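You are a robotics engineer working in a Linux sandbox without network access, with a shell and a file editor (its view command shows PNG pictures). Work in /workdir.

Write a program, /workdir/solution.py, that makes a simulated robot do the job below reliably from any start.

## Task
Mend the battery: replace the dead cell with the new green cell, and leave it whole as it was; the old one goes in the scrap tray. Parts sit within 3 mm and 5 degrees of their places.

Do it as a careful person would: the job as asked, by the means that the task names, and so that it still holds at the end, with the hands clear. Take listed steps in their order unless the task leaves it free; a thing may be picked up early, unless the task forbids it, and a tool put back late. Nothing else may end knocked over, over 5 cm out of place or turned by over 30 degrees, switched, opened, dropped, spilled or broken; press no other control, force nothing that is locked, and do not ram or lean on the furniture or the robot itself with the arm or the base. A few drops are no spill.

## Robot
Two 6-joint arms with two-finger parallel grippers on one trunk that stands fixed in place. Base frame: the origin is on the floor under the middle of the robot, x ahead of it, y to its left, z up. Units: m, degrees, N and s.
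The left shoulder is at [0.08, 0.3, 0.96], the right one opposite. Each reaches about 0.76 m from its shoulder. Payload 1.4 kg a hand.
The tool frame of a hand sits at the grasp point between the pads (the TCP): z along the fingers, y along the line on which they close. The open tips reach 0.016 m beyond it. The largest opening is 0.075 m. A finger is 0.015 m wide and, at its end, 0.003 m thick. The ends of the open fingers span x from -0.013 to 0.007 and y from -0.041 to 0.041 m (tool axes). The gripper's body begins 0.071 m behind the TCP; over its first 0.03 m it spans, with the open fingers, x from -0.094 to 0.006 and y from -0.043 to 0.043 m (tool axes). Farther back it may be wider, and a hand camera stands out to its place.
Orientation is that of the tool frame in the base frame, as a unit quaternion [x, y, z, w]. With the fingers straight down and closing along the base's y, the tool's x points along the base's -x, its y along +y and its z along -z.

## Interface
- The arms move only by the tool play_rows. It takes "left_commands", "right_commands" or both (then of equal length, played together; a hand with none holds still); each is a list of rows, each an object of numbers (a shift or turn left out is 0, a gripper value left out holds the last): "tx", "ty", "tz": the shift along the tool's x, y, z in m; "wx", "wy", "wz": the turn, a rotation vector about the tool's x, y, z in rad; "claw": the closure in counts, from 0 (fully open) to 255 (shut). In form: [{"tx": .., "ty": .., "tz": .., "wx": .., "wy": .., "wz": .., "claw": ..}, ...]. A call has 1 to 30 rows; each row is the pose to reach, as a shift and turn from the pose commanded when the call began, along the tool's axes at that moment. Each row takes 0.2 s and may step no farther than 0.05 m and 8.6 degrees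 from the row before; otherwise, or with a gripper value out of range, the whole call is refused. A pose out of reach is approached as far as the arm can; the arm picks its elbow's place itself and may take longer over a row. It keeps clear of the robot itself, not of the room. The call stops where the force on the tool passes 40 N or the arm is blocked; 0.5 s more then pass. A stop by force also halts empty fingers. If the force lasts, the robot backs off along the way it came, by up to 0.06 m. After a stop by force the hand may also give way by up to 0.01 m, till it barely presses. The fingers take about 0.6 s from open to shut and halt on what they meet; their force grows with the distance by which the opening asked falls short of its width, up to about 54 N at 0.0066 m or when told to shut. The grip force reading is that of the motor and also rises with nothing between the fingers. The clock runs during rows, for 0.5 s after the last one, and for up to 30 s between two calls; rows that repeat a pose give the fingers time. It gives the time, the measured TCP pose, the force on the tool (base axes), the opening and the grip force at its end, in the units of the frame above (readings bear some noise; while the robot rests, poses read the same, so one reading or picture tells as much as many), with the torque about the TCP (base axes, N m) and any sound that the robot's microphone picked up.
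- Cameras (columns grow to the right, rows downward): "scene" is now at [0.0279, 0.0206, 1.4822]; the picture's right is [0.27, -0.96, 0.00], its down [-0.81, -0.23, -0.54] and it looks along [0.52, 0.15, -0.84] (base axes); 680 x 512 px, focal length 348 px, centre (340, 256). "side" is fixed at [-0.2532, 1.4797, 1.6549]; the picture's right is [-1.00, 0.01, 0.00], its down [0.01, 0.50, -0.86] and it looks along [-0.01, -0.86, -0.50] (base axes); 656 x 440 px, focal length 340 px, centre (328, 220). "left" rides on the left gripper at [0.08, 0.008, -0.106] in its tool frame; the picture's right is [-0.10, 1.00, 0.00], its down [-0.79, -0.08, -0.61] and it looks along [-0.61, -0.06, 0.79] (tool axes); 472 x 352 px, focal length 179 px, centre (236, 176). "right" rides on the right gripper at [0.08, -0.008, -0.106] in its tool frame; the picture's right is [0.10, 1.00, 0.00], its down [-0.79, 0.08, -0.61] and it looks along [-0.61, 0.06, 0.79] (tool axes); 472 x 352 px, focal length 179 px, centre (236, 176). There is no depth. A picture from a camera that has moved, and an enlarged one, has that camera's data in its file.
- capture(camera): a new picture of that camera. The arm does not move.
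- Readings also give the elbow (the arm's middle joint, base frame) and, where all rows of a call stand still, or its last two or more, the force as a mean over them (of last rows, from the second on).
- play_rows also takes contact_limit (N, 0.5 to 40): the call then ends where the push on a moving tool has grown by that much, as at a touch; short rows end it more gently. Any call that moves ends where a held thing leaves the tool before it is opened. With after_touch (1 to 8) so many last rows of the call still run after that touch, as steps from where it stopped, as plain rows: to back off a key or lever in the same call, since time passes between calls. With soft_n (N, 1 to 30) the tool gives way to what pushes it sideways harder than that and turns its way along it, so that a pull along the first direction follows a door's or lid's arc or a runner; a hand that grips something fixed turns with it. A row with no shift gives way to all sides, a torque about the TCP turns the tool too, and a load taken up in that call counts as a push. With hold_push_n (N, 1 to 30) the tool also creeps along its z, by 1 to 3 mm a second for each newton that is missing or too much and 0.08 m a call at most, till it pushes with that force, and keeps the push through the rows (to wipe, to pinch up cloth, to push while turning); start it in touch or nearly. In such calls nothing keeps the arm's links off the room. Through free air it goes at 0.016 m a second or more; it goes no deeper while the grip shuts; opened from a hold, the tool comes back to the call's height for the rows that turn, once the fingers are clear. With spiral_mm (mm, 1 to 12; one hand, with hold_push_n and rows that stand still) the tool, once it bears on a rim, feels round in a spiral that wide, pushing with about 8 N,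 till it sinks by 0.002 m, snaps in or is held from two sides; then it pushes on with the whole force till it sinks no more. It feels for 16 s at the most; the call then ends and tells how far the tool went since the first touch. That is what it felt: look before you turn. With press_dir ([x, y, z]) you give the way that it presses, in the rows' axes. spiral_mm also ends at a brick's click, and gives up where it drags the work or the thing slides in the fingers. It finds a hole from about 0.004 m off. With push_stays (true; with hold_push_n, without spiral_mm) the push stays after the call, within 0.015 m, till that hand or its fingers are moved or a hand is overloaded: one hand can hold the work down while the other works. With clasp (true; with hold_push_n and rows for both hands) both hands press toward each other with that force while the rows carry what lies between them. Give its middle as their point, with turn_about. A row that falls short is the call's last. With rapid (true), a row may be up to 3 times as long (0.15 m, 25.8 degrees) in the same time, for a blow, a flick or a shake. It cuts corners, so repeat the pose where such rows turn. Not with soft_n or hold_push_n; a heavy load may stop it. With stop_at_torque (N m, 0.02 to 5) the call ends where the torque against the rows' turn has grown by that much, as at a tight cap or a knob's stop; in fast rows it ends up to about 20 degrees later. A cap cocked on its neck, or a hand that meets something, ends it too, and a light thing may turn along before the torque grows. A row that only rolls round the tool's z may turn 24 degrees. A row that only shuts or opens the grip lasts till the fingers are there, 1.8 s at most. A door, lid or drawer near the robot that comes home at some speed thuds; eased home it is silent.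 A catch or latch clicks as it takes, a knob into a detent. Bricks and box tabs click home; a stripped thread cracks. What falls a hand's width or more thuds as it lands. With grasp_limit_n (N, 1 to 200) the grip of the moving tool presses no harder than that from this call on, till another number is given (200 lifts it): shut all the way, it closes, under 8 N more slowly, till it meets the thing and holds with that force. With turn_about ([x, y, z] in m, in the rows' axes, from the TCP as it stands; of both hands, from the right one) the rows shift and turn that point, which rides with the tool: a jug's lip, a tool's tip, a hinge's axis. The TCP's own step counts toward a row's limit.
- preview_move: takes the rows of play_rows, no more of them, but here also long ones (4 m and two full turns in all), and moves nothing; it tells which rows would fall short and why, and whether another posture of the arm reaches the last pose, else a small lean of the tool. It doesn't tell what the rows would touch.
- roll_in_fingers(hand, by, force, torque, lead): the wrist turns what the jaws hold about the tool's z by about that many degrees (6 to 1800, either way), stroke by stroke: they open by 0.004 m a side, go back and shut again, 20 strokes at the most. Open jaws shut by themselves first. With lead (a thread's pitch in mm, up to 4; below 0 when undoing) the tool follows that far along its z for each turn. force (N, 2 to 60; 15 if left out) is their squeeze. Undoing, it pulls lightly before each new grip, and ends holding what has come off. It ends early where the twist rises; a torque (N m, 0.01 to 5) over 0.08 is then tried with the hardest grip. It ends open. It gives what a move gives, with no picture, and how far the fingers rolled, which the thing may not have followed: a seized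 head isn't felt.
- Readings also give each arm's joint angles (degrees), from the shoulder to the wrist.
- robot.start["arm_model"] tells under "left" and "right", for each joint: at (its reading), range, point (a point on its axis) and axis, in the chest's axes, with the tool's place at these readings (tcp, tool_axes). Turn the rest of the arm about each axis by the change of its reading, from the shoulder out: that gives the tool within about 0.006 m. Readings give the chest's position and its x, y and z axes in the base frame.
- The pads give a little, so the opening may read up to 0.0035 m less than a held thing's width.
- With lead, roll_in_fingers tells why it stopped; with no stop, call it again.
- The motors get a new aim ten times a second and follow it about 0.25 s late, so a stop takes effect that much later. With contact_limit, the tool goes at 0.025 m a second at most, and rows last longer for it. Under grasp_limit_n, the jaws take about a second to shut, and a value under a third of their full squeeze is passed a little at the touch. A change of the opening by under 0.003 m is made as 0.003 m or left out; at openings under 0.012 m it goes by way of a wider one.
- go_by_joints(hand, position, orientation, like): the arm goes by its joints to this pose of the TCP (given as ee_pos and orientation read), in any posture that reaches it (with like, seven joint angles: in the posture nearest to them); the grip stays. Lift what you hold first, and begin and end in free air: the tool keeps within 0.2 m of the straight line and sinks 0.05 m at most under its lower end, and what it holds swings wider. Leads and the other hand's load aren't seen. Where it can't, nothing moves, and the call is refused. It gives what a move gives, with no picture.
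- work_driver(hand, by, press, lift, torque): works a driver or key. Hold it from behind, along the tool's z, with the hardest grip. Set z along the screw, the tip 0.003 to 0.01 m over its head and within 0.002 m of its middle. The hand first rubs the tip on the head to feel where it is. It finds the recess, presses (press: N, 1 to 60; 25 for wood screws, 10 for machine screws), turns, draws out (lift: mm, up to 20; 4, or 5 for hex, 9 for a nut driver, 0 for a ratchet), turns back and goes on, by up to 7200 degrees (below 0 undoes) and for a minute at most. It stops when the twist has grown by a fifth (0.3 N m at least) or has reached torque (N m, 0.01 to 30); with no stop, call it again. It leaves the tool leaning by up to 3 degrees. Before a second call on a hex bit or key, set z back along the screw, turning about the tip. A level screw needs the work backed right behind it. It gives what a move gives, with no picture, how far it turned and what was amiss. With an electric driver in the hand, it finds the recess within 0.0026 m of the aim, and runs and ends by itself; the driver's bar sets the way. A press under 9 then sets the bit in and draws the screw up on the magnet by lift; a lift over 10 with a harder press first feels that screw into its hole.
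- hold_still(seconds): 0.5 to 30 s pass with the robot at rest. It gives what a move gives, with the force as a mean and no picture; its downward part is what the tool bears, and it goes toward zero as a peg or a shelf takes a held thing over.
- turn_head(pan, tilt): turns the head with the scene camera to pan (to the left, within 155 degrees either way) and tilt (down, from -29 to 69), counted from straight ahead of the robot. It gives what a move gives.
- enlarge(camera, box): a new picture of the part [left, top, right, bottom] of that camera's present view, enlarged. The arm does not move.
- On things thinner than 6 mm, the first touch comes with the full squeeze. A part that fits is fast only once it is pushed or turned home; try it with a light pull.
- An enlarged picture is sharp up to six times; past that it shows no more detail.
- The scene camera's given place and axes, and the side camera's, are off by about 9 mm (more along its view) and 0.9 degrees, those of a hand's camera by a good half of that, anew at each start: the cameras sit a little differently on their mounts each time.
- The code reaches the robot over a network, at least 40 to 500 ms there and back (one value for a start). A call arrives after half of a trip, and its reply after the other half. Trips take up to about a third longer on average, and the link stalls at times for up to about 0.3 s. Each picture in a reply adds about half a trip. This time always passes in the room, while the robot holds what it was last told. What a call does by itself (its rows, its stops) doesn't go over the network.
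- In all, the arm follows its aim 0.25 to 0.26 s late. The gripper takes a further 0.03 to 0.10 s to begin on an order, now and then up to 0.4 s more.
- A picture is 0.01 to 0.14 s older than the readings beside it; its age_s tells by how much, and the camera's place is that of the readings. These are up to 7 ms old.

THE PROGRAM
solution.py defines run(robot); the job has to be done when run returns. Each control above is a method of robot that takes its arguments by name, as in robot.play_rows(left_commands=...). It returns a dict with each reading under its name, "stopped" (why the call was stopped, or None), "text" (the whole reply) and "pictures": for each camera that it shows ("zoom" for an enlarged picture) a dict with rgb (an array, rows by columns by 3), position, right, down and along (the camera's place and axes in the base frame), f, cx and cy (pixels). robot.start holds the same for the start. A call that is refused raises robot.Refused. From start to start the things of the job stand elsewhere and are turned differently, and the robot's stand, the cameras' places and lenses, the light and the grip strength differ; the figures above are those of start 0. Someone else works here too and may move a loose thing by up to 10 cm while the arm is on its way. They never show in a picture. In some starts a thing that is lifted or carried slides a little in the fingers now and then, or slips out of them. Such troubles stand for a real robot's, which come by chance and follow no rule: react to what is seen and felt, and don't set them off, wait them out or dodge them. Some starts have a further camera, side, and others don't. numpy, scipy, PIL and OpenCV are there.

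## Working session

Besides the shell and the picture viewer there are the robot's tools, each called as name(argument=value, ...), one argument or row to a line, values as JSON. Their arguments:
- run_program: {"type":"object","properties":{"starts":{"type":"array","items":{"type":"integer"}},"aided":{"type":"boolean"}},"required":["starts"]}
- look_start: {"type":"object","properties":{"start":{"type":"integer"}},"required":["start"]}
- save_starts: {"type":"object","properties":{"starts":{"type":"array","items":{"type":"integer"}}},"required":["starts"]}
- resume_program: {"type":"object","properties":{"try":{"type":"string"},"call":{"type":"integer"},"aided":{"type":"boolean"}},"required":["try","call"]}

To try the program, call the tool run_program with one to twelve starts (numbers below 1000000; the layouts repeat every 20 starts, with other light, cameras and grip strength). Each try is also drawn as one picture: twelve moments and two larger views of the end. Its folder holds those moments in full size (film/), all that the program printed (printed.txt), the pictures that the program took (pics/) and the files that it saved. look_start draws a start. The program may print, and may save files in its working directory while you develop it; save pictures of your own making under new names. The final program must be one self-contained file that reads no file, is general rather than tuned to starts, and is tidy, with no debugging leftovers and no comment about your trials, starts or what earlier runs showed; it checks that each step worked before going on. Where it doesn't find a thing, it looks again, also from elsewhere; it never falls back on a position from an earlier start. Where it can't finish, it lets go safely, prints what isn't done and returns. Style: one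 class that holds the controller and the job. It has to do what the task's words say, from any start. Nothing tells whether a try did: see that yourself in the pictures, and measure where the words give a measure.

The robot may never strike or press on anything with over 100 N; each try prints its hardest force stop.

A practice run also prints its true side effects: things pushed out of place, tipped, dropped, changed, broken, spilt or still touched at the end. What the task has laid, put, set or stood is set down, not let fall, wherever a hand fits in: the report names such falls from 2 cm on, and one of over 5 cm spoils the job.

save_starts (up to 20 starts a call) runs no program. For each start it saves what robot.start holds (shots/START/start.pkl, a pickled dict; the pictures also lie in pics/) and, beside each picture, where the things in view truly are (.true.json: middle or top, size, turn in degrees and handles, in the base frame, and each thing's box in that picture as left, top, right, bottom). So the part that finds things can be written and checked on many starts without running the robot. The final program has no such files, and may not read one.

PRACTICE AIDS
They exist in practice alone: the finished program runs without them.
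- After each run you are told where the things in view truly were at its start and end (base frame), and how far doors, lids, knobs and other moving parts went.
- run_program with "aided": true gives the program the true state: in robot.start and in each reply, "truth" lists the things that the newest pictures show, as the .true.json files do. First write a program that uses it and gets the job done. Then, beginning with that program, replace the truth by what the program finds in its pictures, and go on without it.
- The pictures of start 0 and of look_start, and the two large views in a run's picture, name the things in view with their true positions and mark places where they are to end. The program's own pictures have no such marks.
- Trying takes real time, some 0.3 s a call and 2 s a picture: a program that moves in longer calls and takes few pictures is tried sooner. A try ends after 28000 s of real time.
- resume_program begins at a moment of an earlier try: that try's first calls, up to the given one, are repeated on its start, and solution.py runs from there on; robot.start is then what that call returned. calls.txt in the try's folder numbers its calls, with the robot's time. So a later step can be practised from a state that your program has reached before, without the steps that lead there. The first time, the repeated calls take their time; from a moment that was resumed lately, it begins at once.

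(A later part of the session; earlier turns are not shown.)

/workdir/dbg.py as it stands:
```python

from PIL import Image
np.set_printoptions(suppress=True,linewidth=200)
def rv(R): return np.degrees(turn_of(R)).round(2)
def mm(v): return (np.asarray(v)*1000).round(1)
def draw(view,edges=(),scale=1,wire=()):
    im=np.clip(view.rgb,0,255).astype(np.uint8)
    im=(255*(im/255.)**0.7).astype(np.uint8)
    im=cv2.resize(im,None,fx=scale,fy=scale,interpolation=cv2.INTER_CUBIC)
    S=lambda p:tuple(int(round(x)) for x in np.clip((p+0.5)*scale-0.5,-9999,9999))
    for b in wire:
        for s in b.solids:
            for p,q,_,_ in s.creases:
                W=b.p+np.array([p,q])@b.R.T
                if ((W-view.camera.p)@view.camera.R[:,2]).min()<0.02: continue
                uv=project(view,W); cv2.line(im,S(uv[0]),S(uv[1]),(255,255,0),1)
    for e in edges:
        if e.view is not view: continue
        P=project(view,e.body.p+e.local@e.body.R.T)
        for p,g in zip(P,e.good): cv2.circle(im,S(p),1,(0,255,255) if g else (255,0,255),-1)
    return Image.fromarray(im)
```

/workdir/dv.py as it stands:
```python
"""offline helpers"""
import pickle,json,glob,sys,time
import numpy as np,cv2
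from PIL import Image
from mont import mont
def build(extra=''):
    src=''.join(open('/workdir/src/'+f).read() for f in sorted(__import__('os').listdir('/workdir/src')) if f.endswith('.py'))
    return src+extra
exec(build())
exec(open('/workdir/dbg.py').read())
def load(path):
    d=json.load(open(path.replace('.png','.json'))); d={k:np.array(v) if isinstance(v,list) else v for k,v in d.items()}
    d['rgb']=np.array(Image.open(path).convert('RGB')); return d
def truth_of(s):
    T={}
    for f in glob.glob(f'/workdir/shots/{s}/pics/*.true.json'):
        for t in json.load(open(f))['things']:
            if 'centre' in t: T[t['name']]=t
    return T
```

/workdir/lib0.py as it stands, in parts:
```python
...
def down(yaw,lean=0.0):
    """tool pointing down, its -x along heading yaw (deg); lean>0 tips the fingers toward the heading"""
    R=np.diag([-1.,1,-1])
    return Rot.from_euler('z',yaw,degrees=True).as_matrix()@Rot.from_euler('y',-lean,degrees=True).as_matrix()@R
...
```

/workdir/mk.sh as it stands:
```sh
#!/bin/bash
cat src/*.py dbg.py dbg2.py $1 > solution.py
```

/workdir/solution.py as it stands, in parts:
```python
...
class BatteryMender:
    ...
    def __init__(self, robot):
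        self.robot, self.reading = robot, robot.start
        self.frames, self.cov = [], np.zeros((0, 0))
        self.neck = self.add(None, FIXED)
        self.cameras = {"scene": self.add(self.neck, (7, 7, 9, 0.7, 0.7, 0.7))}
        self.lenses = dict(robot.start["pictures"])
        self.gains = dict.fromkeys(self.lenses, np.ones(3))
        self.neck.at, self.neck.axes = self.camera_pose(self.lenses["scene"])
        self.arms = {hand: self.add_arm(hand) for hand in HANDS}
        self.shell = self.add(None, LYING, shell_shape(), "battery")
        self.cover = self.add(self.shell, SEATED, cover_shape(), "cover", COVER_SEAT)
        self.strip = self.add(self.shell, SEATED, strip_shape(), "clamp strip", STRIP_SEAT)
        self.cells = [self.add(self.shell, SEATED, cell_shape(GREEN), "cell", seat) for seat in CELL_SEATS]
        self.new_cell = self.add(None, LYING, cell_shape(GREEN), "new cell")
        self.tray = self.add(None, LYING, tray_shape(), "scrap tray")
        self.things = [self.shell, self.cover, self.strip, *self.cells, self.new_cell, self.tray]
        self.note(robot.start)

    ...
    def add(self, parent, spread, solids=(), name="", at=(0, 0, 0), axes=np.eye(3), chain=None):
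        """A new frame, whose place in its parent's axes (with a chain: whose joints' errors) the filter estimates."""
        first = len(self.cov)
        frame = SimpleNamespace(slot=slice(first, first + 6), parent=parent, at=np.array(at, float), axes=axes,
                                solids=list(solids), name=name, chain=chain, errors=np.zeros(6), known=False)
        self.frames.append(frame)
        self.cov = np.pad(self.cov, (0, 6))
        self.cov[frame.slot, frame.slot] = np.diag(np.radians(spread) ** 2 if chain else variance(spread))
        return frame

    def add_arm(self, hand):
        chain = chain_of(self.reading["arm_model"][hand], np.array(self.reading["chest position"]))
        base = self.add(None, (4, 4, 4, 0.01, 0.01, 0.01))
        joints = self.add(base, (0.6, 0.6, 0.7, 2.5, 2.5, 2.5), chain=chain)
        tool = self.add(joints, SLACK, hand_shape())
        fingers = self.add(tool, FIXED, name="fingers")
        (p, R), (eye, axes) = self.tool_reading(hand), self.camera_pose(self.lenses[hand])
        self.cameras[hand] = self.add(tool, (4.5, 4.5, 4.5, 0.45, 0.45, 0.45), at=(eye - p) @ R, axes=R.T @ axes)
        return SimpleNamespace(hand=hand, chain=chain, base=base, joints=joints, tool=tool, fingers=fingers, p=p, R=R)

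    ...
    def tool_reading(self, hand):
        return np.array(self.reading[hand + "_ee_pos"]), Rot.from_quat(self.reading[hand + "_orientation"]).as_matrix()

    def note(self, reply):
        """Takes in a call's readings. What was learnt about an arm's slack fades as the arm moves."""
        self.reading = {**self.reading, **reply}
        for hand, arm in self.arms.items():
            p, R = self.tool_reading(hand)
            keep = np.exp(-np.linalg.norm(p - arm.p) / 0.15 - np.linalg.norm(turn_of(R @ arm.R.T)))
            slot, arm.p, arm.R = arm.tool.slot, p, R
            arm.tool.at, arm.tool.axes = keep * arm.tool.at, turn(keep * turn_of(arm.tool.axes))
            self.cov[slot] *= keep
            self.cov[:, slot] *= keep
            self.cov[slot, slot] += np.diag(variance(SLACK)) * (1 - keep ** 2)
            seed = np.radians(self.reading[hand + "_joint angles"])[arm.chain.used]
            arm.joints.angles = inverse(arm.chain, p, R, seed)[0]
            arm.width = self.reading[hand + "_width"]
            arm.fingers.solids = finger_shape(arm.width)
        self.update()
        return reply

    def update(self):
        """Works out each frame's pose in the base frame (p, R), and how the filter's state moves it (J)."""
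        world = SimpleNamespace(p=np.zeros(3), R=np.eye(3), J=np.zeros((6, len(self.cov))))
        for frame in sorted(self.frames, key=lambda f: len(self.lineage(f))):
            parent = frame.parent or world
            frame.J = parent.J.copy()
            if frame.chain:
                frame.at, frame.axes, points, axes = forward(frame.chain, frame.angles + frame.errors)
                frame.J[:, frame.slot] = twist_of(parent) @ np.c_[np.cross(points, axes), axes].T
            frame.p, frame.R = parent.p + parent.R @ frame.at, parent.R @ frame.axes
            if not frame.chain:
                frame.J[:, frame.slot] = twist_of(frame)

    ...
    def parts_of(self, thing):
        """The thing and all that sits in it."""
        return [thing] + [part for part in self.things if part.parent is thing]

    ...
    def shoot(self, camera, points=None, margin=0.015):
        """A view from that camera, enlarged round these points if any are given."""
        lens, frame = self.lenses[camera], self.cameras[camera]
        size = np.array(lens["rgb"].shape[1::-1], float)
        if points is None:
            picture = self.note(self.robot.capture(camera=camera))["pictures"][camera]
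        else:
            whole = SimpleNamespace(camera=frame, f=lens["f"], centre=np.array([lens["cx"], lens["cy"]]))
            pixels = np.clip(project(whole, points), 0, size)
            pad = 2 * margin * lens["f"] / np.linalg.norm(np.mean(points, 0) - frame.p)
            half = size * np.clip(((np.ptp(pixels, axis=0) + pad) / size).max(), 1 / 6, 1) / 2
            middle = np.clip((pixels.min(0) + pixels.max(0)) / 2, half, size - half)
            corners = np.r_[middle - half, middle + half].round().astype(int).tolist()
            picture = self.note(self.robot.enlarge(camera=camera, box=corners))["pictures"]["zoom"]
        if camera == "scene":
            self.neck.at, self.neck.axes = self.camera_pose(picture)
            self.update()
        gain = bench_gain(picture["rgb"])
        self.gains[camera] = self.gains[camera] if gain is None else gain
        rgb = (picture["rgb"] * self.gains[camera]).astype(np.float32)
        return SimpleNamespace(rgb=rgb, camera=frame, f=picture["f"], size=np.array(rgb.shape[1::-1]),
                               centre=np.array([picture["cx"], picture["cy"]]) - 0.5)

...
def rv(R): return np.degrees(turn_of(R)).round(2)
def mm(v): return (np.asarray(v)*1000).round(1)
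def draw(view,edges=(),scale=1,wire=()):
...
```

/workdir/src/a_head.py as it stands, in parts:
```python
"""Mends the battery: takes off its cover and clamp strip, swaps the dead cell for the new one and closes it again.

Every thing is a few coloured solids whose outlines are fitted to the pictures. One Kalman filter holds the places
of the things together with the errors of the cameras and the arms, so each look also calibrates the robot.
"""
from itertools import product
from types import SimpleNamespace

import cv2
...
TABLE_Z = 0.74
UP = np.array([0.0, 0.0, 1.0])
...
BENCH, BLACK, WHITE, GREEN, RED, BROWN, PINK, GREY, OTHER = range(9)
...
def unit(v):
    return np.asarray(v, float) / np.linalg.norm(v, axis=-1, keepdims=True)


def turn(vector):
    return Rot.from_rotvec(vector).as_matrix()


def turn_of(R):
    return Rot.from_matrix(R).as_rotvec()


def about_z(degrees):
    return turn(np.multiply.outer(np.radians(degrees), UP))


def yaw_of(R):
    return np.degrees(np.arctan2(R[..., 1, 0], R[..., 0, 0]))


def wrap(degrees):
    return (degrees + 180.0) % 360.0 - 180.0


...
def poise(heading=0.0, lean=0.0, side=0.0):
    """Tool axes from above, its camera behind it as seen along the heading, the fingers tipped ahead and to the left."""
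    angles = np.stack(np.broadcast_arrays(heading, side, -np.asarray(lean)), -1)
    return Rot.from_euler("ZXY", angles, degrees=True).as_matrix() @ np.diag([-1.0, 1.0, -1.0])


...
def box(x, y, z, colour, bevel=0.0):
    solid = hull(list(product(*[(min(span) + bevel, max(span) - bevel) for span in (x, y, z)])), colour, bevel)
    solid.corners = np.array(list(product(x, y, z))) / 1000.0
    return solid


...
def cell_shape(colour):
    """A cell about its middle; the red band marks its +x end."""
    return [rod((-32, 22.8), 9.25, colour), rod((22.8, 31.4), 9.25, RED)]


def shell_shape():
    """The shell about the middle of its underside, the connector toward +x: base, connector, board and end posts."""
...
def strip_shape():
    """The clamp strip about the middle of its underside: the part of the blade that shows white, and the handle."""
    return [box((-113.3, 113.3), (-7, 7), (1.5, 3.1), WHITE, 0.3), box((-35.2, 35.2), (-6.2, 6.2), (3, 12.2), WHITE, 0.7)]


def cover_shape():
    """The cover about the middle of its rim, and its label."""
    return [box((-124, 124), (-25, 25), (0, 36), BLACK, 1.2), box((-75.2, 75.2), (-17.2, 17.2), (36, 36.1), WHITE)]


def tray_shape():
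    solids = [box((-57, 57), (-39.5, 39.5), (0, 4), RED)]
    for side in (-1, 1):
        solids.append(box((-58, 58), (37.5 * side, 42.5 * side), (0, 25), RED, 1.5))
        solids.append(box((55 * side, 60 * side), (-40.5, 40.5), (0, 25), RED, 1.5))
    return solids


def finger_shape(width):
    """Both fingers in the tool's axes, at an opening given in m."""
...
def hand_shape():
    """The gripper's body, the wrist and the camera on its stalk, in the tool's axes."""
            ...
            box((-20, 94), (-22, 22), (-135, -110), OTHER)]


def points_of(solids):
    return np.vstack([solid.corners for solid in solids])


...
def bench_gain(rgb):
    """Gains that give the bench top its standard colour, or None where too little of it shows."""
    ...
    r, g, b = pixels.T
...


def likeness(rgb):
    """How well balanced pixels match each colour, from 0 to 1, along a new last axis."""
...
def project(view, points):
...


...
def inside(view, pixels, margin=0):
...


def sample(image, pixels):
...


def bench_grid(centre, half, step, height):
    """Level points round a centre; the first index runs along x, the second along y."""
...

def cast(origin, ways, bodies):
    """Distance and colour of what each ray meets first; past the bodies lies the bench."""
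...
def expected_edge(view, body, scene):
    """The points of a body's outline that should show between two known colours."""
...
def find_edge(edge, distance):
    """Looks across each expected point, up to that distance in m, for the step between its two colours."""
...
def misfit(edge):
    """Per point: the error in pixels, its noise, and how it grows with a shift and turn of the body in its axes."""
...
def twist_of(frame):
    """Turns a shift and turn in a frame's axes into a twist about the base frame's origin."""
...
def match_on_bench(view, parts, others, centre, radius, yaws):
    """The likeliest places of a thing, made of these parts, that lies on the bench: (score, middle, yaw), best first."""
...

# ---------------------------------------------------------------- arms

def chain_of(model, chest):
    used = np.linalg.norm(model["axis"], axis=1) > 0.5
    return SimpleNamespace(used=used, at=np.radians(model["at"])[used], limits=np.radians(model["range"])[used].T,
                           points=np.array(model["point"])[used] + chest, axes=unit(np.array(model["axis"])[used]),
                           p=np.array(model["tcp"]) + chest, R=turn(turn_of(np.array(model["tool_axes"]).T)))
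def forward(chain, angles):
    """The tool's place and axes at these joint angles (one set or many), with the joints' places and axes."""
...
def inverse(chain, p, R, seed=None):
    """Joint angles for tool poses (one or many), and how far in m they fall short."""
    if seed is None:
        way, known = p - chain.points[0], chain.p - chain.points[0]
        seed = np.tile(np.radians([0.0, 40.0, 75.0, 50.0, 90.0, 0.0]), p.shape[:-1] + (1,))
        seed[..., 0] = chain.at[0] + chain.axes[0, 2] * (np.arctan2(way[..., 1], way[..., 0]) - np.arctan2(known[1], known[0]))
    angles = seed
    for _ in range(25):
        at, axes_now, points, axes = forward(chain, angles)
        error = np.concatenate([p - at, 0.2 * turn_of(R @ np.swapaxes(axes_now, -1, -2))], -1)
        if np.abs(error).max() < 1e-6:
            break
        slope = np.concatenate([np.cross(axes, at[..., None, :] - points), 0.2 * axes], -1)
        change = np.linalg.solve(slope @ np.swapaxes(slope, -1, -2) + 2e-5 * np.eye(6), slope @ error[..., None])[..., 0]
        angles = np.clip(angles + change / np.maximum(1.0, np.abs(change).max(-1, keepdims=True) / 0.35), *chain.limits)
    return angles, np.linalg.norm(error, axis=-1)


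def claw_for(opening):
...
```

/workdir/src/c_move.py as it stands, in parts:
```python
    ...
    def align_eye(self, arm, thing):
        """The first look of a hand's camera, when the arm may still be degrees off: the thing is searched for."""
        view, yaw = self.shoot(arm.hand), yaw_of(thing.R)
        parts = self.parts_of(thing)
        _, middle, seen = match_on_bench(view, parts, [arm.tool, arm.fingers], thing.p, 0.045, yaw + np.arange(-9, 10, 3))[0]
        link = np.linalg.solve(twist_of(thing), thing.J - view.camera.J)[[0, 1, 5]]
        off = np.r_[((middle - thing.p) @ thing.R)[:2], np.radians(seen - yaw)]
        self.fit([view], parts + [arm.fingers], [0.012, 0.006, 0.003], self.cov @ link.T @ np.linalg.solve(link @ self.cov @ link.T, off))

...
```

```bash
cd /workdir && cp -r src src_old && python - <<'E'
import re
p='src/a_head.py'; s=open(p).read()
s=s.replace('''Every thing is a few coloured solids whose outlines are fitted to the pictures. One Kalman filter holds the places
of the things together with the errors of the cameras and the arms, so each look also calibrates the robot.
"""
from itertools import product
''','''Every thing is a few coloured solids whose outlines are fitted to the pictures. One Kalman filter holds the places
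of the things together with the errors of the cameras and the arms, so each look also calibrates the robot. Grasps,
places to put things and the ways between them are chosen on a height map of the bench, made from the same pictures.
"""
from itertools import combinations, product
''')
s=s.replace('''def points_of(solids):
    return np.vstack([solid.corners for solid in solids])
''','''def trunk_shape():
    """The plate that the arms stand on, and their feet, in the base frame."""
    return [box((-70, 160), (-430, 430), (800, 862), OTHER)] + [box((15, 105), (y - 45, y + 45), (862, 1000), OTHER)
                                                                for y in (-300, 300)]


def points_of(solids):
    return np.vstack([solid.corners for solid in solids])


def corners_of(bodies):
    return np.vstack([body.p + points_of(body.solids) @ body.R.T for body in bodies])


def cloud_of(solids, step):
    """Points about that far apart all over some solids, their corners among them."""
    points = np.vstack([np.linspace(a, b, 2 + int(np.linalg.norm(a - b) / step))
                        for solid in solids for a, b in combinations(solid.corners, 2)])
    return np.vstack([points_of(solids), points[np.unique((points / step).round(), axis=0, return_index=True)[1]]])


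def hand_cloud(width):
    """Points all over the hand and its camera, at an opening given in m."""
    camera = box((73, 103), (-22, 22), (-130, -100), OTHER)
    return np.vstack([cloud_of(finger_shape(width), 0.012), cloud_of(hand_shape() + [camera], 0.035)])
''')
s=s.replace('''# ---------------------------------------------------------------- arms

def chain_of(model, chest):
    used = np.linalg.norm(model["axis"], axis=1) > 0.5
    return SimpleNamespace(used=used, at=np.radians(model["at"])[used], limits=np.radians(model["range"])[used].T,
''','''# ---------------------------------------------------------------- the map of the bench

MAP_STEP = 0.004
MAP = bench_grid((0.45, 0.15), 0.5, MAP_STEP, TABLE_Z)
TALLEST, PINK_HEIGHT, SHEET_SLOPE = 0.3, 0.016, 2.2


def map_index(points):
    index = np.clip(((points[..., :2] - MAP[0, 0, :2]) / MAP_STEP).round().astype(int), 0, len(MAP) - 1)
    return index[..., 0], index[..., 1]


def covered(shape, pixels):
    """A mask of the convex hull of some pixels."""
    outer = cv2.convexHull(np.clip(pixels, -9999, 9999).round().astype(np.int32))
    return cv2.fillConvexPoly(np.zeros(shape, np.uint8), outer, 1) > 0


def shadow_of(points):
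    """The part of the map that lies under the convex hull of some points."""
    return covered(MAP.shape[:2], np.stack(map_index(points)[::-1], -1))


def widen(image, radius):
    disc = cv2.getStructuringElement(cv2.MORPH_ELLIPSE, (2 * round(radius) + 1,) * 2)
    return cv2.dilate(image.astype(np.float32), disc)


def clutter_in(view, bodies):
    """How high unknown things can stand on the map, going by one view; these bodies are known.

    A spot in the air is free where the bench or a known body shows behind it. Pink plates are low, and large
    white sheets lean back from their feet.
    """
    like, eye = likeness(cv2.blur(view.rgb, (3, 3))), view.camera.p
    scale = view.f / (eye[2] - TABLE_Z)
    known = np.zeros(like.shape[:2], bool)
    for body, solid in [(body, solid) for body in bodies for solid in body.solids]:
        corners = body.p + solid.corners @ body.R.T
        if ((corners - eye) @ view.camera.R[:, 2]).min() > 0.02:
            known |= covered(known.shape, project(view, corners))
    clear = (like[..., BENCH] > 0.3) | (widen(known, 2 + 0.005 * scale) > 0)
    tops = np.where(clear, 0.0, np.where(widen(like[..., PINK] > 0.5, 2 + 0.003 * scale) > 0, PINK_HEIGHT, TALLEST))
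    tops = cv2.medianBlur(tops.astype(np.float32), 5)
    sheet = cv2.GaussianBlur(like[..., WHITE] * ~clear, (0, 0), 0.015 * scale)

    def seen(image, points, otherwise):
        pixels = project(view, points)
        return np.where(inside(view, pixels), sample(image, pixels), otherwise)

    heights, away = np.full(MAP.shape[:2], TALLEST), unit((MAP - eye) * [1, 1, 0] + 1e-9)
    for level in np.r_[np.arange(0.27, 0.03, -0.015), 0.024, PINK_HEIGHT, 0.008, 0.0]:
        free = seen(tops, MAP + level * UP, TALLEST) < level + 0.001
        free |= (seen(sheet, MAP + level * UP, 0) > 0.5) & (seen(tops, MAP - away * level / SHEET_SLOPE, TALLEST) < 0.001)
        heights[free] = level
    return heights


def headroom(maps, cloud, p, R):
    """Per height map and pose of a cloud of points: how far it keeps above what the map shows."""
    points = p[:, None] + cloud @ np.swapaxes(R, 1, 2)
    index = map_index(points)
    return np.array([(points[..., 2] - TABLE_Z - heights[index]).min(1) for heights in maps])


# ---------------------------------------------------------------- arms

def chain_of(model, chest):
    """An arm's joints, the elbow kept from going quite straight."""
    used = np.linalg.norm(model["axis"], axis=1) > 0.5
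    limits = np.radians(model["range"])[used].T
    limits[0, 2] = np.radians(20)
    return SimpleNamespace(used=used, at=np.radians(model["at"])[used], limits=limits,
''')
s=s.replace('''        if np.abs(error).max() < 1e-6:''','''        if np.abs(error).max(initial=0) < 1e-6:''')
open(p,'w').write(s)
E
cat > src/b_core.py <<'E'


# ---------------------------------------------------------------- the job

# How far a frame may be from where it is thought to be: three shifts in mm, three turns in degrees.
FIXED = (0.02, 0.02, 0.02, 0.01, 0.01, 0.01)
SEATED = (0.3, 0.3, 0.2, 0.2, 0.1, 0.15)
LYING = (15, 15, 0.2, 0.1, 0.1, 6)
PROPPED = (15, 15, 3, 0.1, 5, 8)
NUDGED = (3, 3, 0, 0, 0, 1.5)
HELD = (4, 1, 3, 2, 5, 1.5)
SLID = (1, 0, 1, 0.2, 1.5, 0.2)
LOOSE = (3, 3, 3, 3, 2, 2)
SLACK = (1.2, 1.2, 1.2, 0.5, 0.5, 0.5)
PICTURE_BIAS = (0.15, 0.15, 0.15, 0.08, 0.08, 0.08)
# Where the parts sit in the shell, and where the right hand holds it down: on top of the connector.
COVER_SEAT = (0.0, 0.0, 0.008)
STRIP_SEAT = (0.0, -0.0045, 0.0265)
CELL_SEATS = [(x, -0.0045, 0.0172) for x in (-0.07, 0.0, 0.07)]
PRESS_SPOT = (0.139, 0.0, 0.018)
# How the parts are handled. rest: the height of the origin when lying; waist: that of the grasp over the origin;
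# pinch: how far past the TCP that point lies; opening and breadth: the fingers' gap before and in the grasp;
# hover: the height from which the part goes straight into its seat; pull: where along it, and at what lean, it comes off.
COVER = dict(rest=0.0, waist=0.021, pinch=0.004, opening=0.075, breadth=0.05, hover=0.009, pull=(0.088, 30))
STRIP = dict(rest=0.0, waist=0.008, pinch=0.011, opening=0.032, breadth=0.0125, hover=0.008, pull=(0.015, 18))
CELL = dict(rest=0.00925, waist=0.0, pinch=0.012, opening=0.032, breadth=0.0185, hover=0.016, pull=None)
TRAY_INSIDE = np.array([0.055, 0.0375])
# The hands' poses out of the way, and the left hand's when it searches the bench.
PARKS = {"left": (np.array([0.22, 0.44, 0.97]), poise(20)), "right": (np.array([0.24, -0.18, 0.96]), poise(10))}
LOOKOUTS = [(np.array([0.3, y, 0.95]), poise(heading)) for y, heading in ((0.2, 70), (0.3, 0), (0.1, -30))]
FAIR_SCORE = 0.45


def variance(spread):
    return np.r_[np.array(spread[:3]) / 1000.0, np.radians(spread[3:])] ** 2


class BatteryMender:
    """The controller and the job. A step that does not work raises RuntimeError."""

    def __init__(self, robot):
        self.robot, self.reading, self.sounds = robot, robot.start, ""
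        self.frames, self.things, self.cov = [], [], np.zeros((0, 0))
        self.trunk = SimpleNamespace(p=np.zeros(3), R=np.eye(3), solids=trunk_shape())
        self.clutter = np.full(MAP.shape[:2], TALLEST)
        self.neck = self.add(None, FIXED)
        self.cameras = {"scene": self.add(self.neck, (7, 7, 9, 0.7, 0.7, 0.7))}
        self.lenses = dict(robot.start["pictures"])
        self.gains = dict.fromkeys(self.lenses, np.ones(3))
        self.neck.at, self.neck.axes = self.camera_pose(self.lenses["scene"])
        self.left, self.right = self.arms = [self.add_arm(hand) for hand in ("left", "right")]
        self.shell = self.add_thing("battery", shell_shape(), rest=0.0)
        self.cover = self.add_thing("cover", cover_shape(), COVER_SEAT, **COVER)
        self.strip = self.add_thing("clamp strip", strip_shape(), STRIP_SEAT, **STRIP)
        self.cells = [self.add_thing("cell", cell_shape(GREEN), seat, **CELL) for seat in CELL_SEATS]
        self.new_cell = self.add_thing("new cell", cell_shape(GREEN), **CELL)
        self.tray = self.add_thing("scrap tray", tray_shape(), rest=0.0)
        self.dead_cell = self.home = None
        self.note(robot.start)

    # ------------------------------------------------------------ what is known, and how well

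    def add(self, parent, spread, solids=(), at=(0, 0, 0), axes=np.eye(3), chain=None):
        """A new frame, whose place in its parent's axes (with a chain: whose joints' errors) the filter estimates."""
        first = len(self.cov)
        frame = SimpleNamespace(slot=slice(first, first + 6), parent=parent, at=np.array(at, float), axes=axes,
                                solids=list(solids), chain=chain, errors=np.zeros(6))
        self.frames.append(frame)
        self.cov = np.pad(self.cov, (0, 6))
        self.cov[frame.slot, frame.slot] = np.diag(np.radians(spread) ** 2 if chain else variance(spread))
        return frame

    def add_thing(self, name, solids, seat=None, **handling):
        """A thing that lies somewhere on the bench, or a part that sits in its seat in the shell."""
        thing = self.add(self.shell, SEATED, solids, seat) if seat else self.add(None, LYING, solids)
        vars(thing).update(handling, name=name, known=False, seen=False, fast=bool(seat), seat=(thing.at, thing.axes))
        self.things.append(thing)
        return thing

    def add_arm(self, hand):
        chain = chain_of(self.reading["arm_model"][hand], np.array(self.reading["chest position"]))
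        base = self.add(None, (4, 4, 4, 0.01, 0.01, 0.01))
        joints = self.add(base, (0.6, 0.6, 0.7, 2.5, 2.5, 2.5), chain=chain)
        tool = self.add(joints, SLACK, hand_shape())
        fingers = self.add(tool, FIXED)
        (p, R), (eye, axes) = self.tool_reading(hand), self.camera_pose(self.lenses[hand])
        self.cameras[hand] = self.add(tool, (4.5, 4.5, 4.5, 0.45, 0.45, 0.45), at=(eye - p) @ R, axes=R.T @ axes)
        return SimpleNamespace(hand=hand, chain=chain, base=base, joints=joints, tool=tool, fingers=fingers, p=p, R=R,
                               aligned=False, grasp=None)

    @staticmethod
    def camera_pose(picture):
        return np.array(picture["position"]), turn(turn_of(np.stack([picture[k] for k in ("right", "down", "along")], 1)))

    def tool_reading(self, hand):
        return np.array(self.reading[hand + "_ee_pos"]), Rot.from_quat(self.reading[hand + "_orientation"]).as_matrix()

    def note(self, reply):
        """Takes in a call's readings. What was learnt about an arm's slack fades as the arm moves."""
        self.reading = {**self.reading, **reply}
        self.sounds += str(reply.get("heard") or "")
        for arm in self.arms:
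            p, R = self.tool_reading(arm.hand)
            keep = np.exp(-np.linalg.norm(p - arm.p) / 0.15 - np.linalg.norm(turn_of(R @ arm.R.T)))
            slot, arm.p, arm.R = arm.tool.slot, p, R
            arm.tool.at, arm.tool.axes = keep * arm.tool.at, turn(keep * turn_of(arm.tool.axes))
            self.cov[slot] *= keep
            self.cov[:, slot] *= keep
            self.cov[slot, slot] += np.diag(variance(SLACK)) * (1 - keep ** 2)
            seed = np.radians(self.reading[arm.hand + "_joint angles"])[arm.chain.used]
            arm.joints.angles = inverse(arm.chain, p, R, seed)[0]
            arm.width = self.reading[arm.hand + "_width"]
            arm.fingers.solids = finger_shape(arm.width)
        self.update()
        return reply

    def update(self):
        """Works out each frame's pose in the base frame (p, R), and how the filter's state moves it (J)."""
        world = SimpleNamespace(p=np.zeros(3), R=np.eye(3), J=np.zeros((6, len(self.cov))))
        for frame in sorted(self.frames, key=lambda f: len(self.lineage(f))):
            parent = frame.parent or world
            frame.J = parent.J.copy()
            if frame.chain:
                frame.at, frame.axes, points, axes = forward(frame.chain, frame.angles + frame.errors)
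                frame.J[:, frame.slot] = twist_of(parent) @ np.c_[np.cross(points, axes), axes].T
            frame.p, frame.R = parent.p + parent.R @ frame.at, parent.R @ frame.axes
            if not frame.chain:
                frame.J[:, frame.slot] = twist_of(frame)

    def lineage(self, frame):
        return [frame] + self.lineage(frame.parent) if frame else []

    def parts_of(self, thing):
        """The thing and all that sits in it."""
        return [thing] + [part for part in self.things if part.parent is thing]

    def whole_of(self, thing):
        return self.shell if thing.parent is self.shell else thing

    def holder_of(self, thing):
        return next((arm for arm in self.arms if thing.parent is arm.tool), None)

    def load_of(self, arm):
        return next((thing for thing in self.things if thing.parent is arm.tool), None)

    def seat_of(self, part, above=0.0):
        return self.shell.p + self.shell.R @ part.seat[0] + above * UP, self.shell.R @ part.seat[1]

    def off_seat(self, part):
        """How far each end of a part is from its place, in the shell's axes."""
        (p, R), ends = self.seat_of(part), np.outer([-1, 1], [points_of(part.solids)[:, 0].max(), 0, 0])
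        return (part.p - p + ends @ (part.R - R).T) @ self.shell.R

    def put(self, thing, parent, p, R, spread):
        """Gives a thing a new parent and a new pose in the base frame, and forgets what was known of the old one."""
        thing.parent = parent
        thing.at, thing.axes = ((p - parent.p) @ parent.R, parent.R.T @ R) if parent else (p, R)
        self.cov[thing.slot] = self.cov[:, thing.slot] = 0
        self.cov[thing.slot, thing.slot] = np.diag(variance(spread))
        self.update()

    def lay(self, thing, p, yaw):
        """Takes a thing to lie there on the bench; a cell may be propped on something low."""
        self.put(thing, None, np.r_[p[:2], TABLE_Z + thing.rest], about_z(yaw), PROPPED if thing.rest else LYING)

    def nudge(self, change):
        for frame in self.frames:
            own = change[frame.slot]
            if frame.chain:
                frame.errors = frame.errors + own
            else:
                frame.at, frame.axes = frame.at + frame.axes @ own[:3], frame.axes @ turn(own[3:])
        self.update()

    def snapshot(self):
        return self.cov.copy(), [dict(vars(frame)) for frame in self.frames]

    def restore(self, snapshot):
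        self.cov = snapshot[0].copy()
        for frame, state in zip(self.frames, snapshot[1]):
            vars(frame).update(state)

    # ------------------------------------------------------------ seeing

    def known_things(self):
        return [thing for thing in self.things if self.whole_of(thing).known]

    def scene(self):
        return self.known_things() + [self.trunk] + [part for arm in self.arms for part in (arm.tool, arm.fingers)]

    def shoot(self, camera, points=None):
        """A view from that camera, enlarged round these points if any are given."""
        lens, frame = self.lenses[camera], self.cameras[camera]
        size = np.array(lens["rgb"].shape[1::-1], float)
        if points is None:
            picture = self.note(self.robot.capture(camera=camera))["pictures"][camera]
        else:
            whole = SimpleNamespace(camera=frame, f=lens["f"], centre=np.array([lens["cx"], lens["cy"]]))
            pixels = np.clip(project(whole, points), 0, size)
            pad = 0.04 * lens["f"] / np.linalg.norm(np.mean(points, 0) - frame.p)
            half = size * np.clip(((np.ptp(pixels, axis=0) + pad) / size).max(), 1 / 6, 1) / 2
            middle = np.clip((pixels.min(0) + pixels.max(0)) / 2, half, size - half)
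            corners = np.r_[middle - half, middle + half].round().astype(int).tolist()
            picture = self.note(self.robot.enlarge(camera=camera, box=corners))["pictures"]["zoom"]
        if camera == "scene":
            self.neck.at, self.neck.axes = self.camera_pose(picture)
            self.update()
        gain = bench_gain(picture["rgb"])
        self.gains[camera] = self.gains[camera] if gain is None else gain
        rgb = (picture["rgb"] * self.gains[camera]).astype(np.float32)
        return SimpleNamespace(rgb=rgb, camera=frame, f=picture["f"], size=np.array(rgb.shape[1::-1]),
                               centre=np.array([picture["cx"], picture["cy"]]) - 0.5)

    def fit(self, views, things, reach, guess=None):
        """Corrects the filter till the things' outlines lie on the edges in the views, looking that far in m for them.

        A guess is a change of the state from which to begin. Returns the edges, each point marked as found or not.
        """
        stiffness, moved = np.linalg.inv(self.cov), np.zeros(len(self.cov)) if guess is None else guess.copy()
        self.nudge(moved)
        bodies = [body for body in self.things if body in things or body.parent in things]
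        for distance in (reach, reach / 2, max(reach / 4, 0.002)):
            edges = [expected_edge(view, body, self.scene()) for view in views
                     for body in bodies + [arm.fingers for arm in self.arms if arm.tool is view.camera.parent]]
            edges = [find_edge(edge, distance) for edge in edges if len(edge.pixel)]
            for softness in (0.6, 0.35, 0.2, 0.1):
                matrix, pull = stiffness.copy(), stiffness @ moved
                for edge in edges:
                    error, noise, rows = misfit(edge)
                    weight = edge.good / noise ** 2 / (1 + (error / np.maximum(softness * edge.reach, 0.6 * noise)) ** 2) ** 2
                    firm = rows.T @ (rows * weight[:, None])
                    ease = np.linalg.inv(np.eye(6) + firm * variance(PICTURE_BIAS))
                    link = np.linalg.solve(twist_of(edge.body), edge.body.J - edge.view.camera.J)
                    matrix += link.T @ ease @ firm @ link
                    pull += link.T @ ease @ rows.T @ (weight * error)
                change = -np.linalg.solve(matrix, pull)
                self.nudge(change)
                moved += change
        self.cov = np.linalg.inv((matrix + matrix.T) / 2)
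        for edge in edges:
            error, noise, rows = misfit(edge)
            edge.good &= np.abs(error) < noise
            edge.across = np.abs(rows[:, 0]) > np.abs(rows[:, 1])
        return edges

    def score(self, thing, edges):
        """The share of a thing's expected outline that was found: along it, or across it if that is much worse."""
        own = [edge for edge in edges if edge.body in self.parts_of(thing)]
        if not own:
            return 0.0
        good, across = np.concatenate([edge.good for edge in own]), np.concatenate([edge.across for edge in own])
        return min(good.sum() / (len(good) + 2), 1.6 * (good[across].sum() + 2) / (across.sum() + 4))

    def look(self, things, arm=None):
        """Fits the things in new pictures from the head and that arm's hand, and checks that they are there."""
        views = [self.shoot("scene", corners_of(things))] + ([self.shoot(arm.hand)] if arm else [])
        before = self.snapshot()
        for reach, doubt in ((0.004, 1), (0.012, 9)):
            for thing in things:
                spread = SLID if self.holder_of(thing) else FIXED if thing.parent else NUDGED
                self.cov[thing.slot, thing.slot] += doubt * np.diag(variance(spread))
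            edges = self.fit(views, things, reach)
            missing = [thing for thing in things if self.score(thing, edges) < FAIR_SCORE]
            if not missing:
                return views
            self.restore(before)
        for thing in missing:
            thing.known = False
        raise RuntimeError(f"the {missing[0].name} is not where it should be")

    def align_eye(self, arm, thing):
        """The first look of a hand's camera, when the arm may still be degrees off: the thing is searched for."""
        view, yaw = self.shoot(arm.hand), yaw_of(thing.R)
        _, middle, seen = match_on_bench(view, self.parts_of(thing), [arm.tool, arm.fingers], thing.p, 0.055,
                                         yaw + np.arange(-12, 13, 3))[0]
        link = np.linalg.solve(twist_of(thing), thing.J - view.camera.J)[[0, 1, 5]]
        off = np.r_[((middle - thing.p) @ thing.R)[:2], np.radians(seen - yaw)]
        before = self.snapshot()
        edges = self.fit([view], [thing], 0.012, self.cov @ link.T @ np.linalg.solve(link @ self.cov @ link.T, off))
        if self.score(thing, edges) < FAIR_SCORE:
            self.restore(before)
            thing.known = False
            raise RuntimeError(f"the {arm.hand} hand's camera does not see the {thing.name}")
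        arm.aligned = True

    def search(self, thing, camera, centre, radius):
        """Looks for a thing within a radius round a spot on the bench, and tells whether it was found."""
        thing.known = False
        view = self.shoot(camera, bench_grid(centre, radius, radius, TABLE_Z).reshape(-1, 3) if camera == "scene" else None)
        length, breadth = points_of(thing.solids).max(0)[:2]
        span = 90 if thing in (self.cover, self.strip, self.tray) else 180
        yaws = yaw_of(thing.R) + np.arange(-span, span, min(np.degrees(breadth / length), 10))
        others = [body for body in self.scene() if body is not self.tray or thing is not self.dead_cell]
        guesses = match_on_bench(view, self.parts_of(thing), others, centre, radius, yaws)
        before, tried, found = self.snapshot(), [], []
        for match, p, yaw in guesses:
            if match < max(0.4, guesses[0][0] - 0.15) or len(tried) == 4:
                break
            if all(np.linalg.norm(p - q) > 0.02 or abs(wrap(yaw - other)) > 30 for q, other in tried):
                tried.append((p, yaw))
                self.lay(thing, p, yaw)
                thing.known = thing.seen = True
                score = self.score(thing, self.fit([self.shoot(camera, corners_of([thing]))], [thing], 0.012))
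                if score > FAIR_SCORE + 0.1:
                    found.append((match + score, self.snapshot()))
                self.restore(before)
        if found:
            self.restore(max(found, key=lambda entry: entry[0])[1])
        return thing.known

    def find(self, thing):
        """Searches for a thing: round its last place, then all over the bench with the arms away, then from elsewhere."""
        cameras = ["scene"] + [arm.hand for arm in self.arms if arm.aligned and not self.parked(arm)]
        if thing.seen and any(self.search(thing, camera, thing.p, 0.13) for camera in cameras):
            return
        self.park(*self.arms)
        if self.search(thing, "scene", MAP.mean((0, 1)), 0.33):
            return
        for p, R in LOOKOUTS:
            self.travel(self.left, p, R)
            if self.search(thing, "left", p - 0.06 * R[:, 0], 0.2) or self.search(thing, "scene", MAP.mean((0, 1)), 0.45):
                return
        raise RuntimeError(f"the {thing.name} cannot be found")

    def sort_cells(self, views):
        """Tells the dead cell from the green ones by its colour, and which way each cell's red band points."""
        ring = [(y, z) for y in (-0.005, 0, 0.005) for z in (-0.002, 0.005)]

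        def share(cell, along, colour):
            points, shares = cell.p + np.array([(x, *rest) for x in along for rest in ring]) @ cell.R.T, []
            for view in views:
                pixels = project(view, points)
                met = cast(view.camera.p, unit(points - view.camera.p), self.scene())[1]
                shares += list(likeness(sample(view.rgb, pixels))[inside(view, pixels) & np.isin(met, (GREEN, RED, BROWN)), colour])
            return np.mean(shares) if shares else 0.5

        greens = np.array([share(cell, np.linspace(-0.018, 0.018, 9), GREEN) for cell in self.cells])
        if greens.min() > 0.4 * np.median(greens):
            raise RuntimeError("no cell looks dead")
        for cell in self.cells:
            if share(cell, [-0.029, -0.027, -0.025], RED) > share(cell, [0.025, 0.027, 0.029], RED) + 0.3:
                cell.seat = (cell.seat[0], cell.seat[1] @ about_z(180))
                self.put(cell, self.shell, *self.seat_of(cell), SEATED)
        self.dead_cell = self.cells[np.argmin(greens)]
        self.dead_cell.name, self.dead_cell.solids = "dead cell", cell_shape(BROWN)
        self.new_cell.seat = self.dead_cell.seat
E
sed -i '/^HANDS = /d' src/a_head.py
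cat > src/c_plan.py <<'E'

    # ------------------------------------------------------------ planning

    def chart(self, view):
        """Lowers the map of clutter wherever this view shows free space."""
        self.clutter = np.minimum(self.clutter, clutter_in(view, self.known_things()))

    def bench_top(self):
        """The part of the map where the bench is seen to be free of clutter, specks left out."""
        return widen(widen(self.clutter > 0, 2) == 0, 2) > 0

    def heights(self, without=()):
        """How high everything but these things stands on the map; between the robot and the bench lies nothing."""
        heights, bench = self.clutter.copy(), MAP[self.bench_top()]
        if len(bench):
            heights[shadow_of(np.vstack([bench, corners_of([self.trunk])])) & ~shadow_of(bench) & self.in_front(bench)] = 0
        standing = [thing for thing in self.known_things()
                    if not (thing in without or thing.parent in without or self.holder_of(self.whole_of(thing)))]
        for body in standing + [self.trunk]:
            for solid in body.solids:
                corners = body.p + solid.corners @ body.R.T
                heights = np.maximum(heights, shadow_of(corners) * (corners[:, 2].max() - TABLE_Z))
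        return heights

    def maps(self, without):
        """The heights, widened by three margins: the first has to be kept, the others should be."""
        heights = self.heights(without)
        return [widen(heights, margin / MAP_STEP) for margin in (0.004, 0.012, 0.024)]

    def spots_for(self, thing, gap, yaws=range(-180, 180, 15), spacing=4):
        """Poses for a thing on free bench, with at least this gap all round. Near and roomy ones cost least."""
        room = MAP_STEP * distance_transform_edt(self.bench_top() & (self.heights([thing]) == 0))
        low, high = points_of(thing.solids).min(0), points_of(thing.solids).max(0)
        middles = MAP[::spacing, ::spacing][room[::spacing, ::spacing] > high[1] + gap] + thing.rest * UP
        p, R = np.repeat(middles, len(yaws), 0), np.tile(about_z(np.array(yaws)), (len(middles), 1, 1))
        spine = np.linspace(low[0] + 0.6 * high[1], high[0] - 0.6 * high[1], 15)
        spare = room[map_index(p[:, None] + spine[:, None] * R[:, None, :, 0])].min(1) - high[1]
        cost = (np.linalg.norm(p - thing.p, axis=1) / 0.1 + np.abs(wrap(yaw_of(R) - yaw_of(thing.R))) / 60
                + (np.maximum(gap + 0.025 - spare, 0) / 0.015) ** 2)
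        return SimpleNamespace(p=p[spare > gap], R=R[spare > gap], cost=cost[spare > gap])

    def spots_in_tray(self, cell):
        """Poses for a cell on the tray's floor, level or with one end a little raised."""
        x, y, yaw, tilt = np.array(list(product(np.linspace(-0.03, 0.03, 5), (-0.012, 0, 0.012), range(0, 360, 15),
                                                (0, -12, 12)))).T
        R = Rot.from_euler("ZY", np.c_[yaw, tilt], degrees=True).as_matrix()
        corners = points_of(cell.solids) @ np.swapaxes(R, 1, 2)
        p = np.c_[x, y, 0.004 - corners[..., 2].min(1)]
        spare = (TRAY_INSIDE - np.abs(p[:, None] + corners)[..., :2]).min((1, 2))
        cost = np.abs(tilt) / 12 + (np.maximum(0.015 - spare, 0) / 0.008) ** 2
        fits = spare > 0.005
        return SimpleNamespace(p=self.tray.p + p[fits] @ self.tray.R.T, R=self.tray.R @ R[fits], cost=cost[fits])

    def in_tray(self, cell):
        return cell.parent is None and (np.abs((cell.p - self.tray.p) @ self.tray.R) < np.r_[TRAY_INSIDE, 0.022]).all()

    @staticmethod
    def grasp_on(part, arm, along=0.0, lean=20, heading=0, side=0, origin=(0, 0, 0)):
        """A way to hold a part across: the tool's pose in its axes, or in the shell's if it sits at that origin."""
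        axes = poise(heading, lean, side)
        return SimpleNamespace(arm=arm, at=np.add(origin, [along, 0, part.waist]) - part.pinch * axes[:, 2], axes=axes,
                               opening=part.opening, breadth=part.breadth,
                               cost=(lean / 20 - 1) ** 2 + abs(side) / 3 + 0.5 * (arm.hand == "right"))

    def grasps_on(self, thing):
        """All ways to hold a thing. The battery is held by the outermost part that is fast in it."""
        if thing is self.shell:
            handles = [part for part in (self.cover, self.strip) if part.fast][:1]
            return [self.grasp_on(part, self.left, 0, lean, heading, side, part.seat[0]) for part in handles
                    for lean, heading, side in product((10, 20, 30), (0, 180), (0, -6, 6))]
        leans = (-20, -10, 0, 10, 20, 28, 35) if thing.rest else (0, 10, 20, 30)
        return [self.grasp_on(thing, arm, 0, lean, heading) for arm, lean, heading in product(self.arms, leans, (0, 180))]

    def press_grasp(self):
        """The right hand's pose in the shell's axes as its shut fingertips hold the connector down."""
        axes = poise(90, 20, 27)
        return SimpleNamespace(arm=self.right, at=PRESS_SPOT - 0.016 * axes[:, 2], axes=axes, opening=0.0, cost=0.0)

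    def toil(self, grasp, p, R, maps):
        """The cost of a grasp at each of these poses of the thing: it grows near joint limits and other things."""
        arm, p, R = grasp.arm, p + R @ grasp.at, R @ grasp.axes
        cost = np.full(len(p), np.inf)
        near = np.flatnonzero(np.linalg.norm(p - 0.19 * R[..., 2] - arm.chain.points[1], axis=1) < 0.62)
        hits = headroom(maps, hand_cloud(grasp.opening), p[near], R[near]) < 0
        near, hits = near[~hits[0]], hits[:, ~hits[0]]
        if len(near):
            angles, short = self.angles_for(arm, p[near], R[near])
            room = np.degrees(np.minimum(angles - arm.chain.limits[0], arm.chain.limits[1] - angles)).min(1)
            cost[near] = np.where((short < 0.001) & (room > 5), hits.sum(0) + (np.maximum(30 - room, 0) / 12) ** 2, np.inf)
        return cost

    def work_cost(self, p, R):
        """The cost of all the work on the battery at each of these poses of it."""
        duties = [self.press_grasp()] if self.strip.fast else []
        duties += [self.grasp_on(part, self.left, *part.pull, origin=part.seat[0]) for part in (self.cover, self.strip) if part.fast]
        duties += [self.grasp_on(part, self.left, origin=part.seat[0]) for part in (self.cover, self.cells[0], self.cells[-1])]
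        maps, cost = self.maps([self.shell]), np.zeros(len(p))
        for duty in duties:
            open_ = np.isfinite(cost)
            cost[open_] += self.toil(duty, p[open_], R[open_], maps) * (1.5 if duty.arm is self.right else 0.5)
        return cost

    def plan(self, thing, goals):
        """The best grasp for taking a thing to one of the goals: (grasp, p, R, True).

        Where no grasp suits both ends, the pose is a stop on the bench, from where another one does: (..., False).
        """
        arm, grasps = self.holder_of(thing), self.grasps_on(thing)
        here, there = self.maps([self.whole_of(thing)]), self.maps([thing] + getattr(goals, "within", []))
        if arm:
            grasps = [SimpleNamespace(**{**vars(arm.grasp), "at": -thing.at @ thing.axes, "axes": thing.axes.T})] + grasps
            first = np.r_[0.0, np.full(len(grasps) - 1, np.inf)]
        else:
            first = np.array([grasp.cost + self.toil(grasp, thing.p[None], thing.R[None], here)[0] for grasp in grasps])
        if not np.isfinite(first).any() or not len(goals.p):
            raise RuntimeError(f"there is no room to move the {thing.name}")
        last = np.array([goals.cost + self.toil(grasp, goals.p, goals.R, there) if np.isfinite(cost) or thing is not self.shell
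                         else np.full(len(goals.p), np.inf) for grasp, cost in zip(grasps, first)])
        total = first[:, None] + last
        if total.min() > 6 and thing is not self.shell:
            stops, there = self.spots_for(thing, 0.025, range(-180, 180, 30), 9), self.maps([thing])
            stay = np.array([self.toil(grasp, stops.p, stops.R, there) for grasp in grasps])
            onward = stay + np.array([grasp.cost for grasp in grasps])[:, None] + last.min(1, keepdims=True)
            detour = 4 + first[:, None] + stay + 0.4 * stops.cost + onward.min(0)
            if detour.min(initial=np.inf) < total.min():
                best, stop = np.unravel_index(np.argmin(detour), detour.shape)
                return grasps[best], stops.p[stop], stops.R[stop], False
        if not np.isfinite(total.min()):
            raise RuntimeError(f"no hand can take the {thing.name} where it has to go")
        best, goal = np.unravel_index(np.argmin(total), total.shape)
        return grasps[best], goals.p[goal], goals.R[goal], True
E
rm src/c_move.py
sed -i 's/ & ~shadow_of(bench) & self.in_front(bench)\]/ \& ~shadow_of(bench)]/' src/c_plan.py
cat > src/d_move.py <<'E'

    # ------------------------------------------------------------ moving

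    def angles_for(self, arm, p, R):
        """The joint readings at which the tool truly has this pose (or poses), and how far they fall short."""
        axes = R @ arm.tool.axes.T
        angles, short = inverse(arm.chain, p - axes @ arm.tool.at - arm.base.p, axes)
        return angles - arm.joints.errors, short

    def play(self, arm, rows, **options):
        """Plays rows, and checks that they ran through and that what the hand held is still in it."""
        reply = self.note(self.robot.play_rows(**{arm.hand + "_commands": rows}, **options))
        load = self.load_of(arm)
        if load and arm.width < arm.grasp.breadth - 0.007:
            self.lay(load, load.p, yaw_of(load.R))
            load.known = False
            raise RuntimeError(f"the {load.name} slipped out of the fingers")
        if reply["stopped"]:
            raise RuntimeError(f"the {arm.hand} arm was stopped: {reply['stopped']}")

    def move(self, arm, p, R=None, step=0.025):
        """Takes the tool toward a pose along a straight line, as far as it reaches."""
        angles = self.angles_for(arm, p, arm.tool.R if R is None else R)[0]
        shift, swing = forward(arm.chain, angles)[0] - arm.p, angles - arm.joints.angles
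        turning = np.degrees(abs(swing[0]) + abs(swing[1:4].sum()) + np.abs(swing[4:]).sum())
        count = int(np.ceil(max(np.linalg.norm(shift) / step, turning / 7.5, 1)))
        shares = np.arange(1, min(count, 30) + 1)[:, None] / count
        axes = forward(arm.chain, arm.joints.angles + shares * swing)[1]
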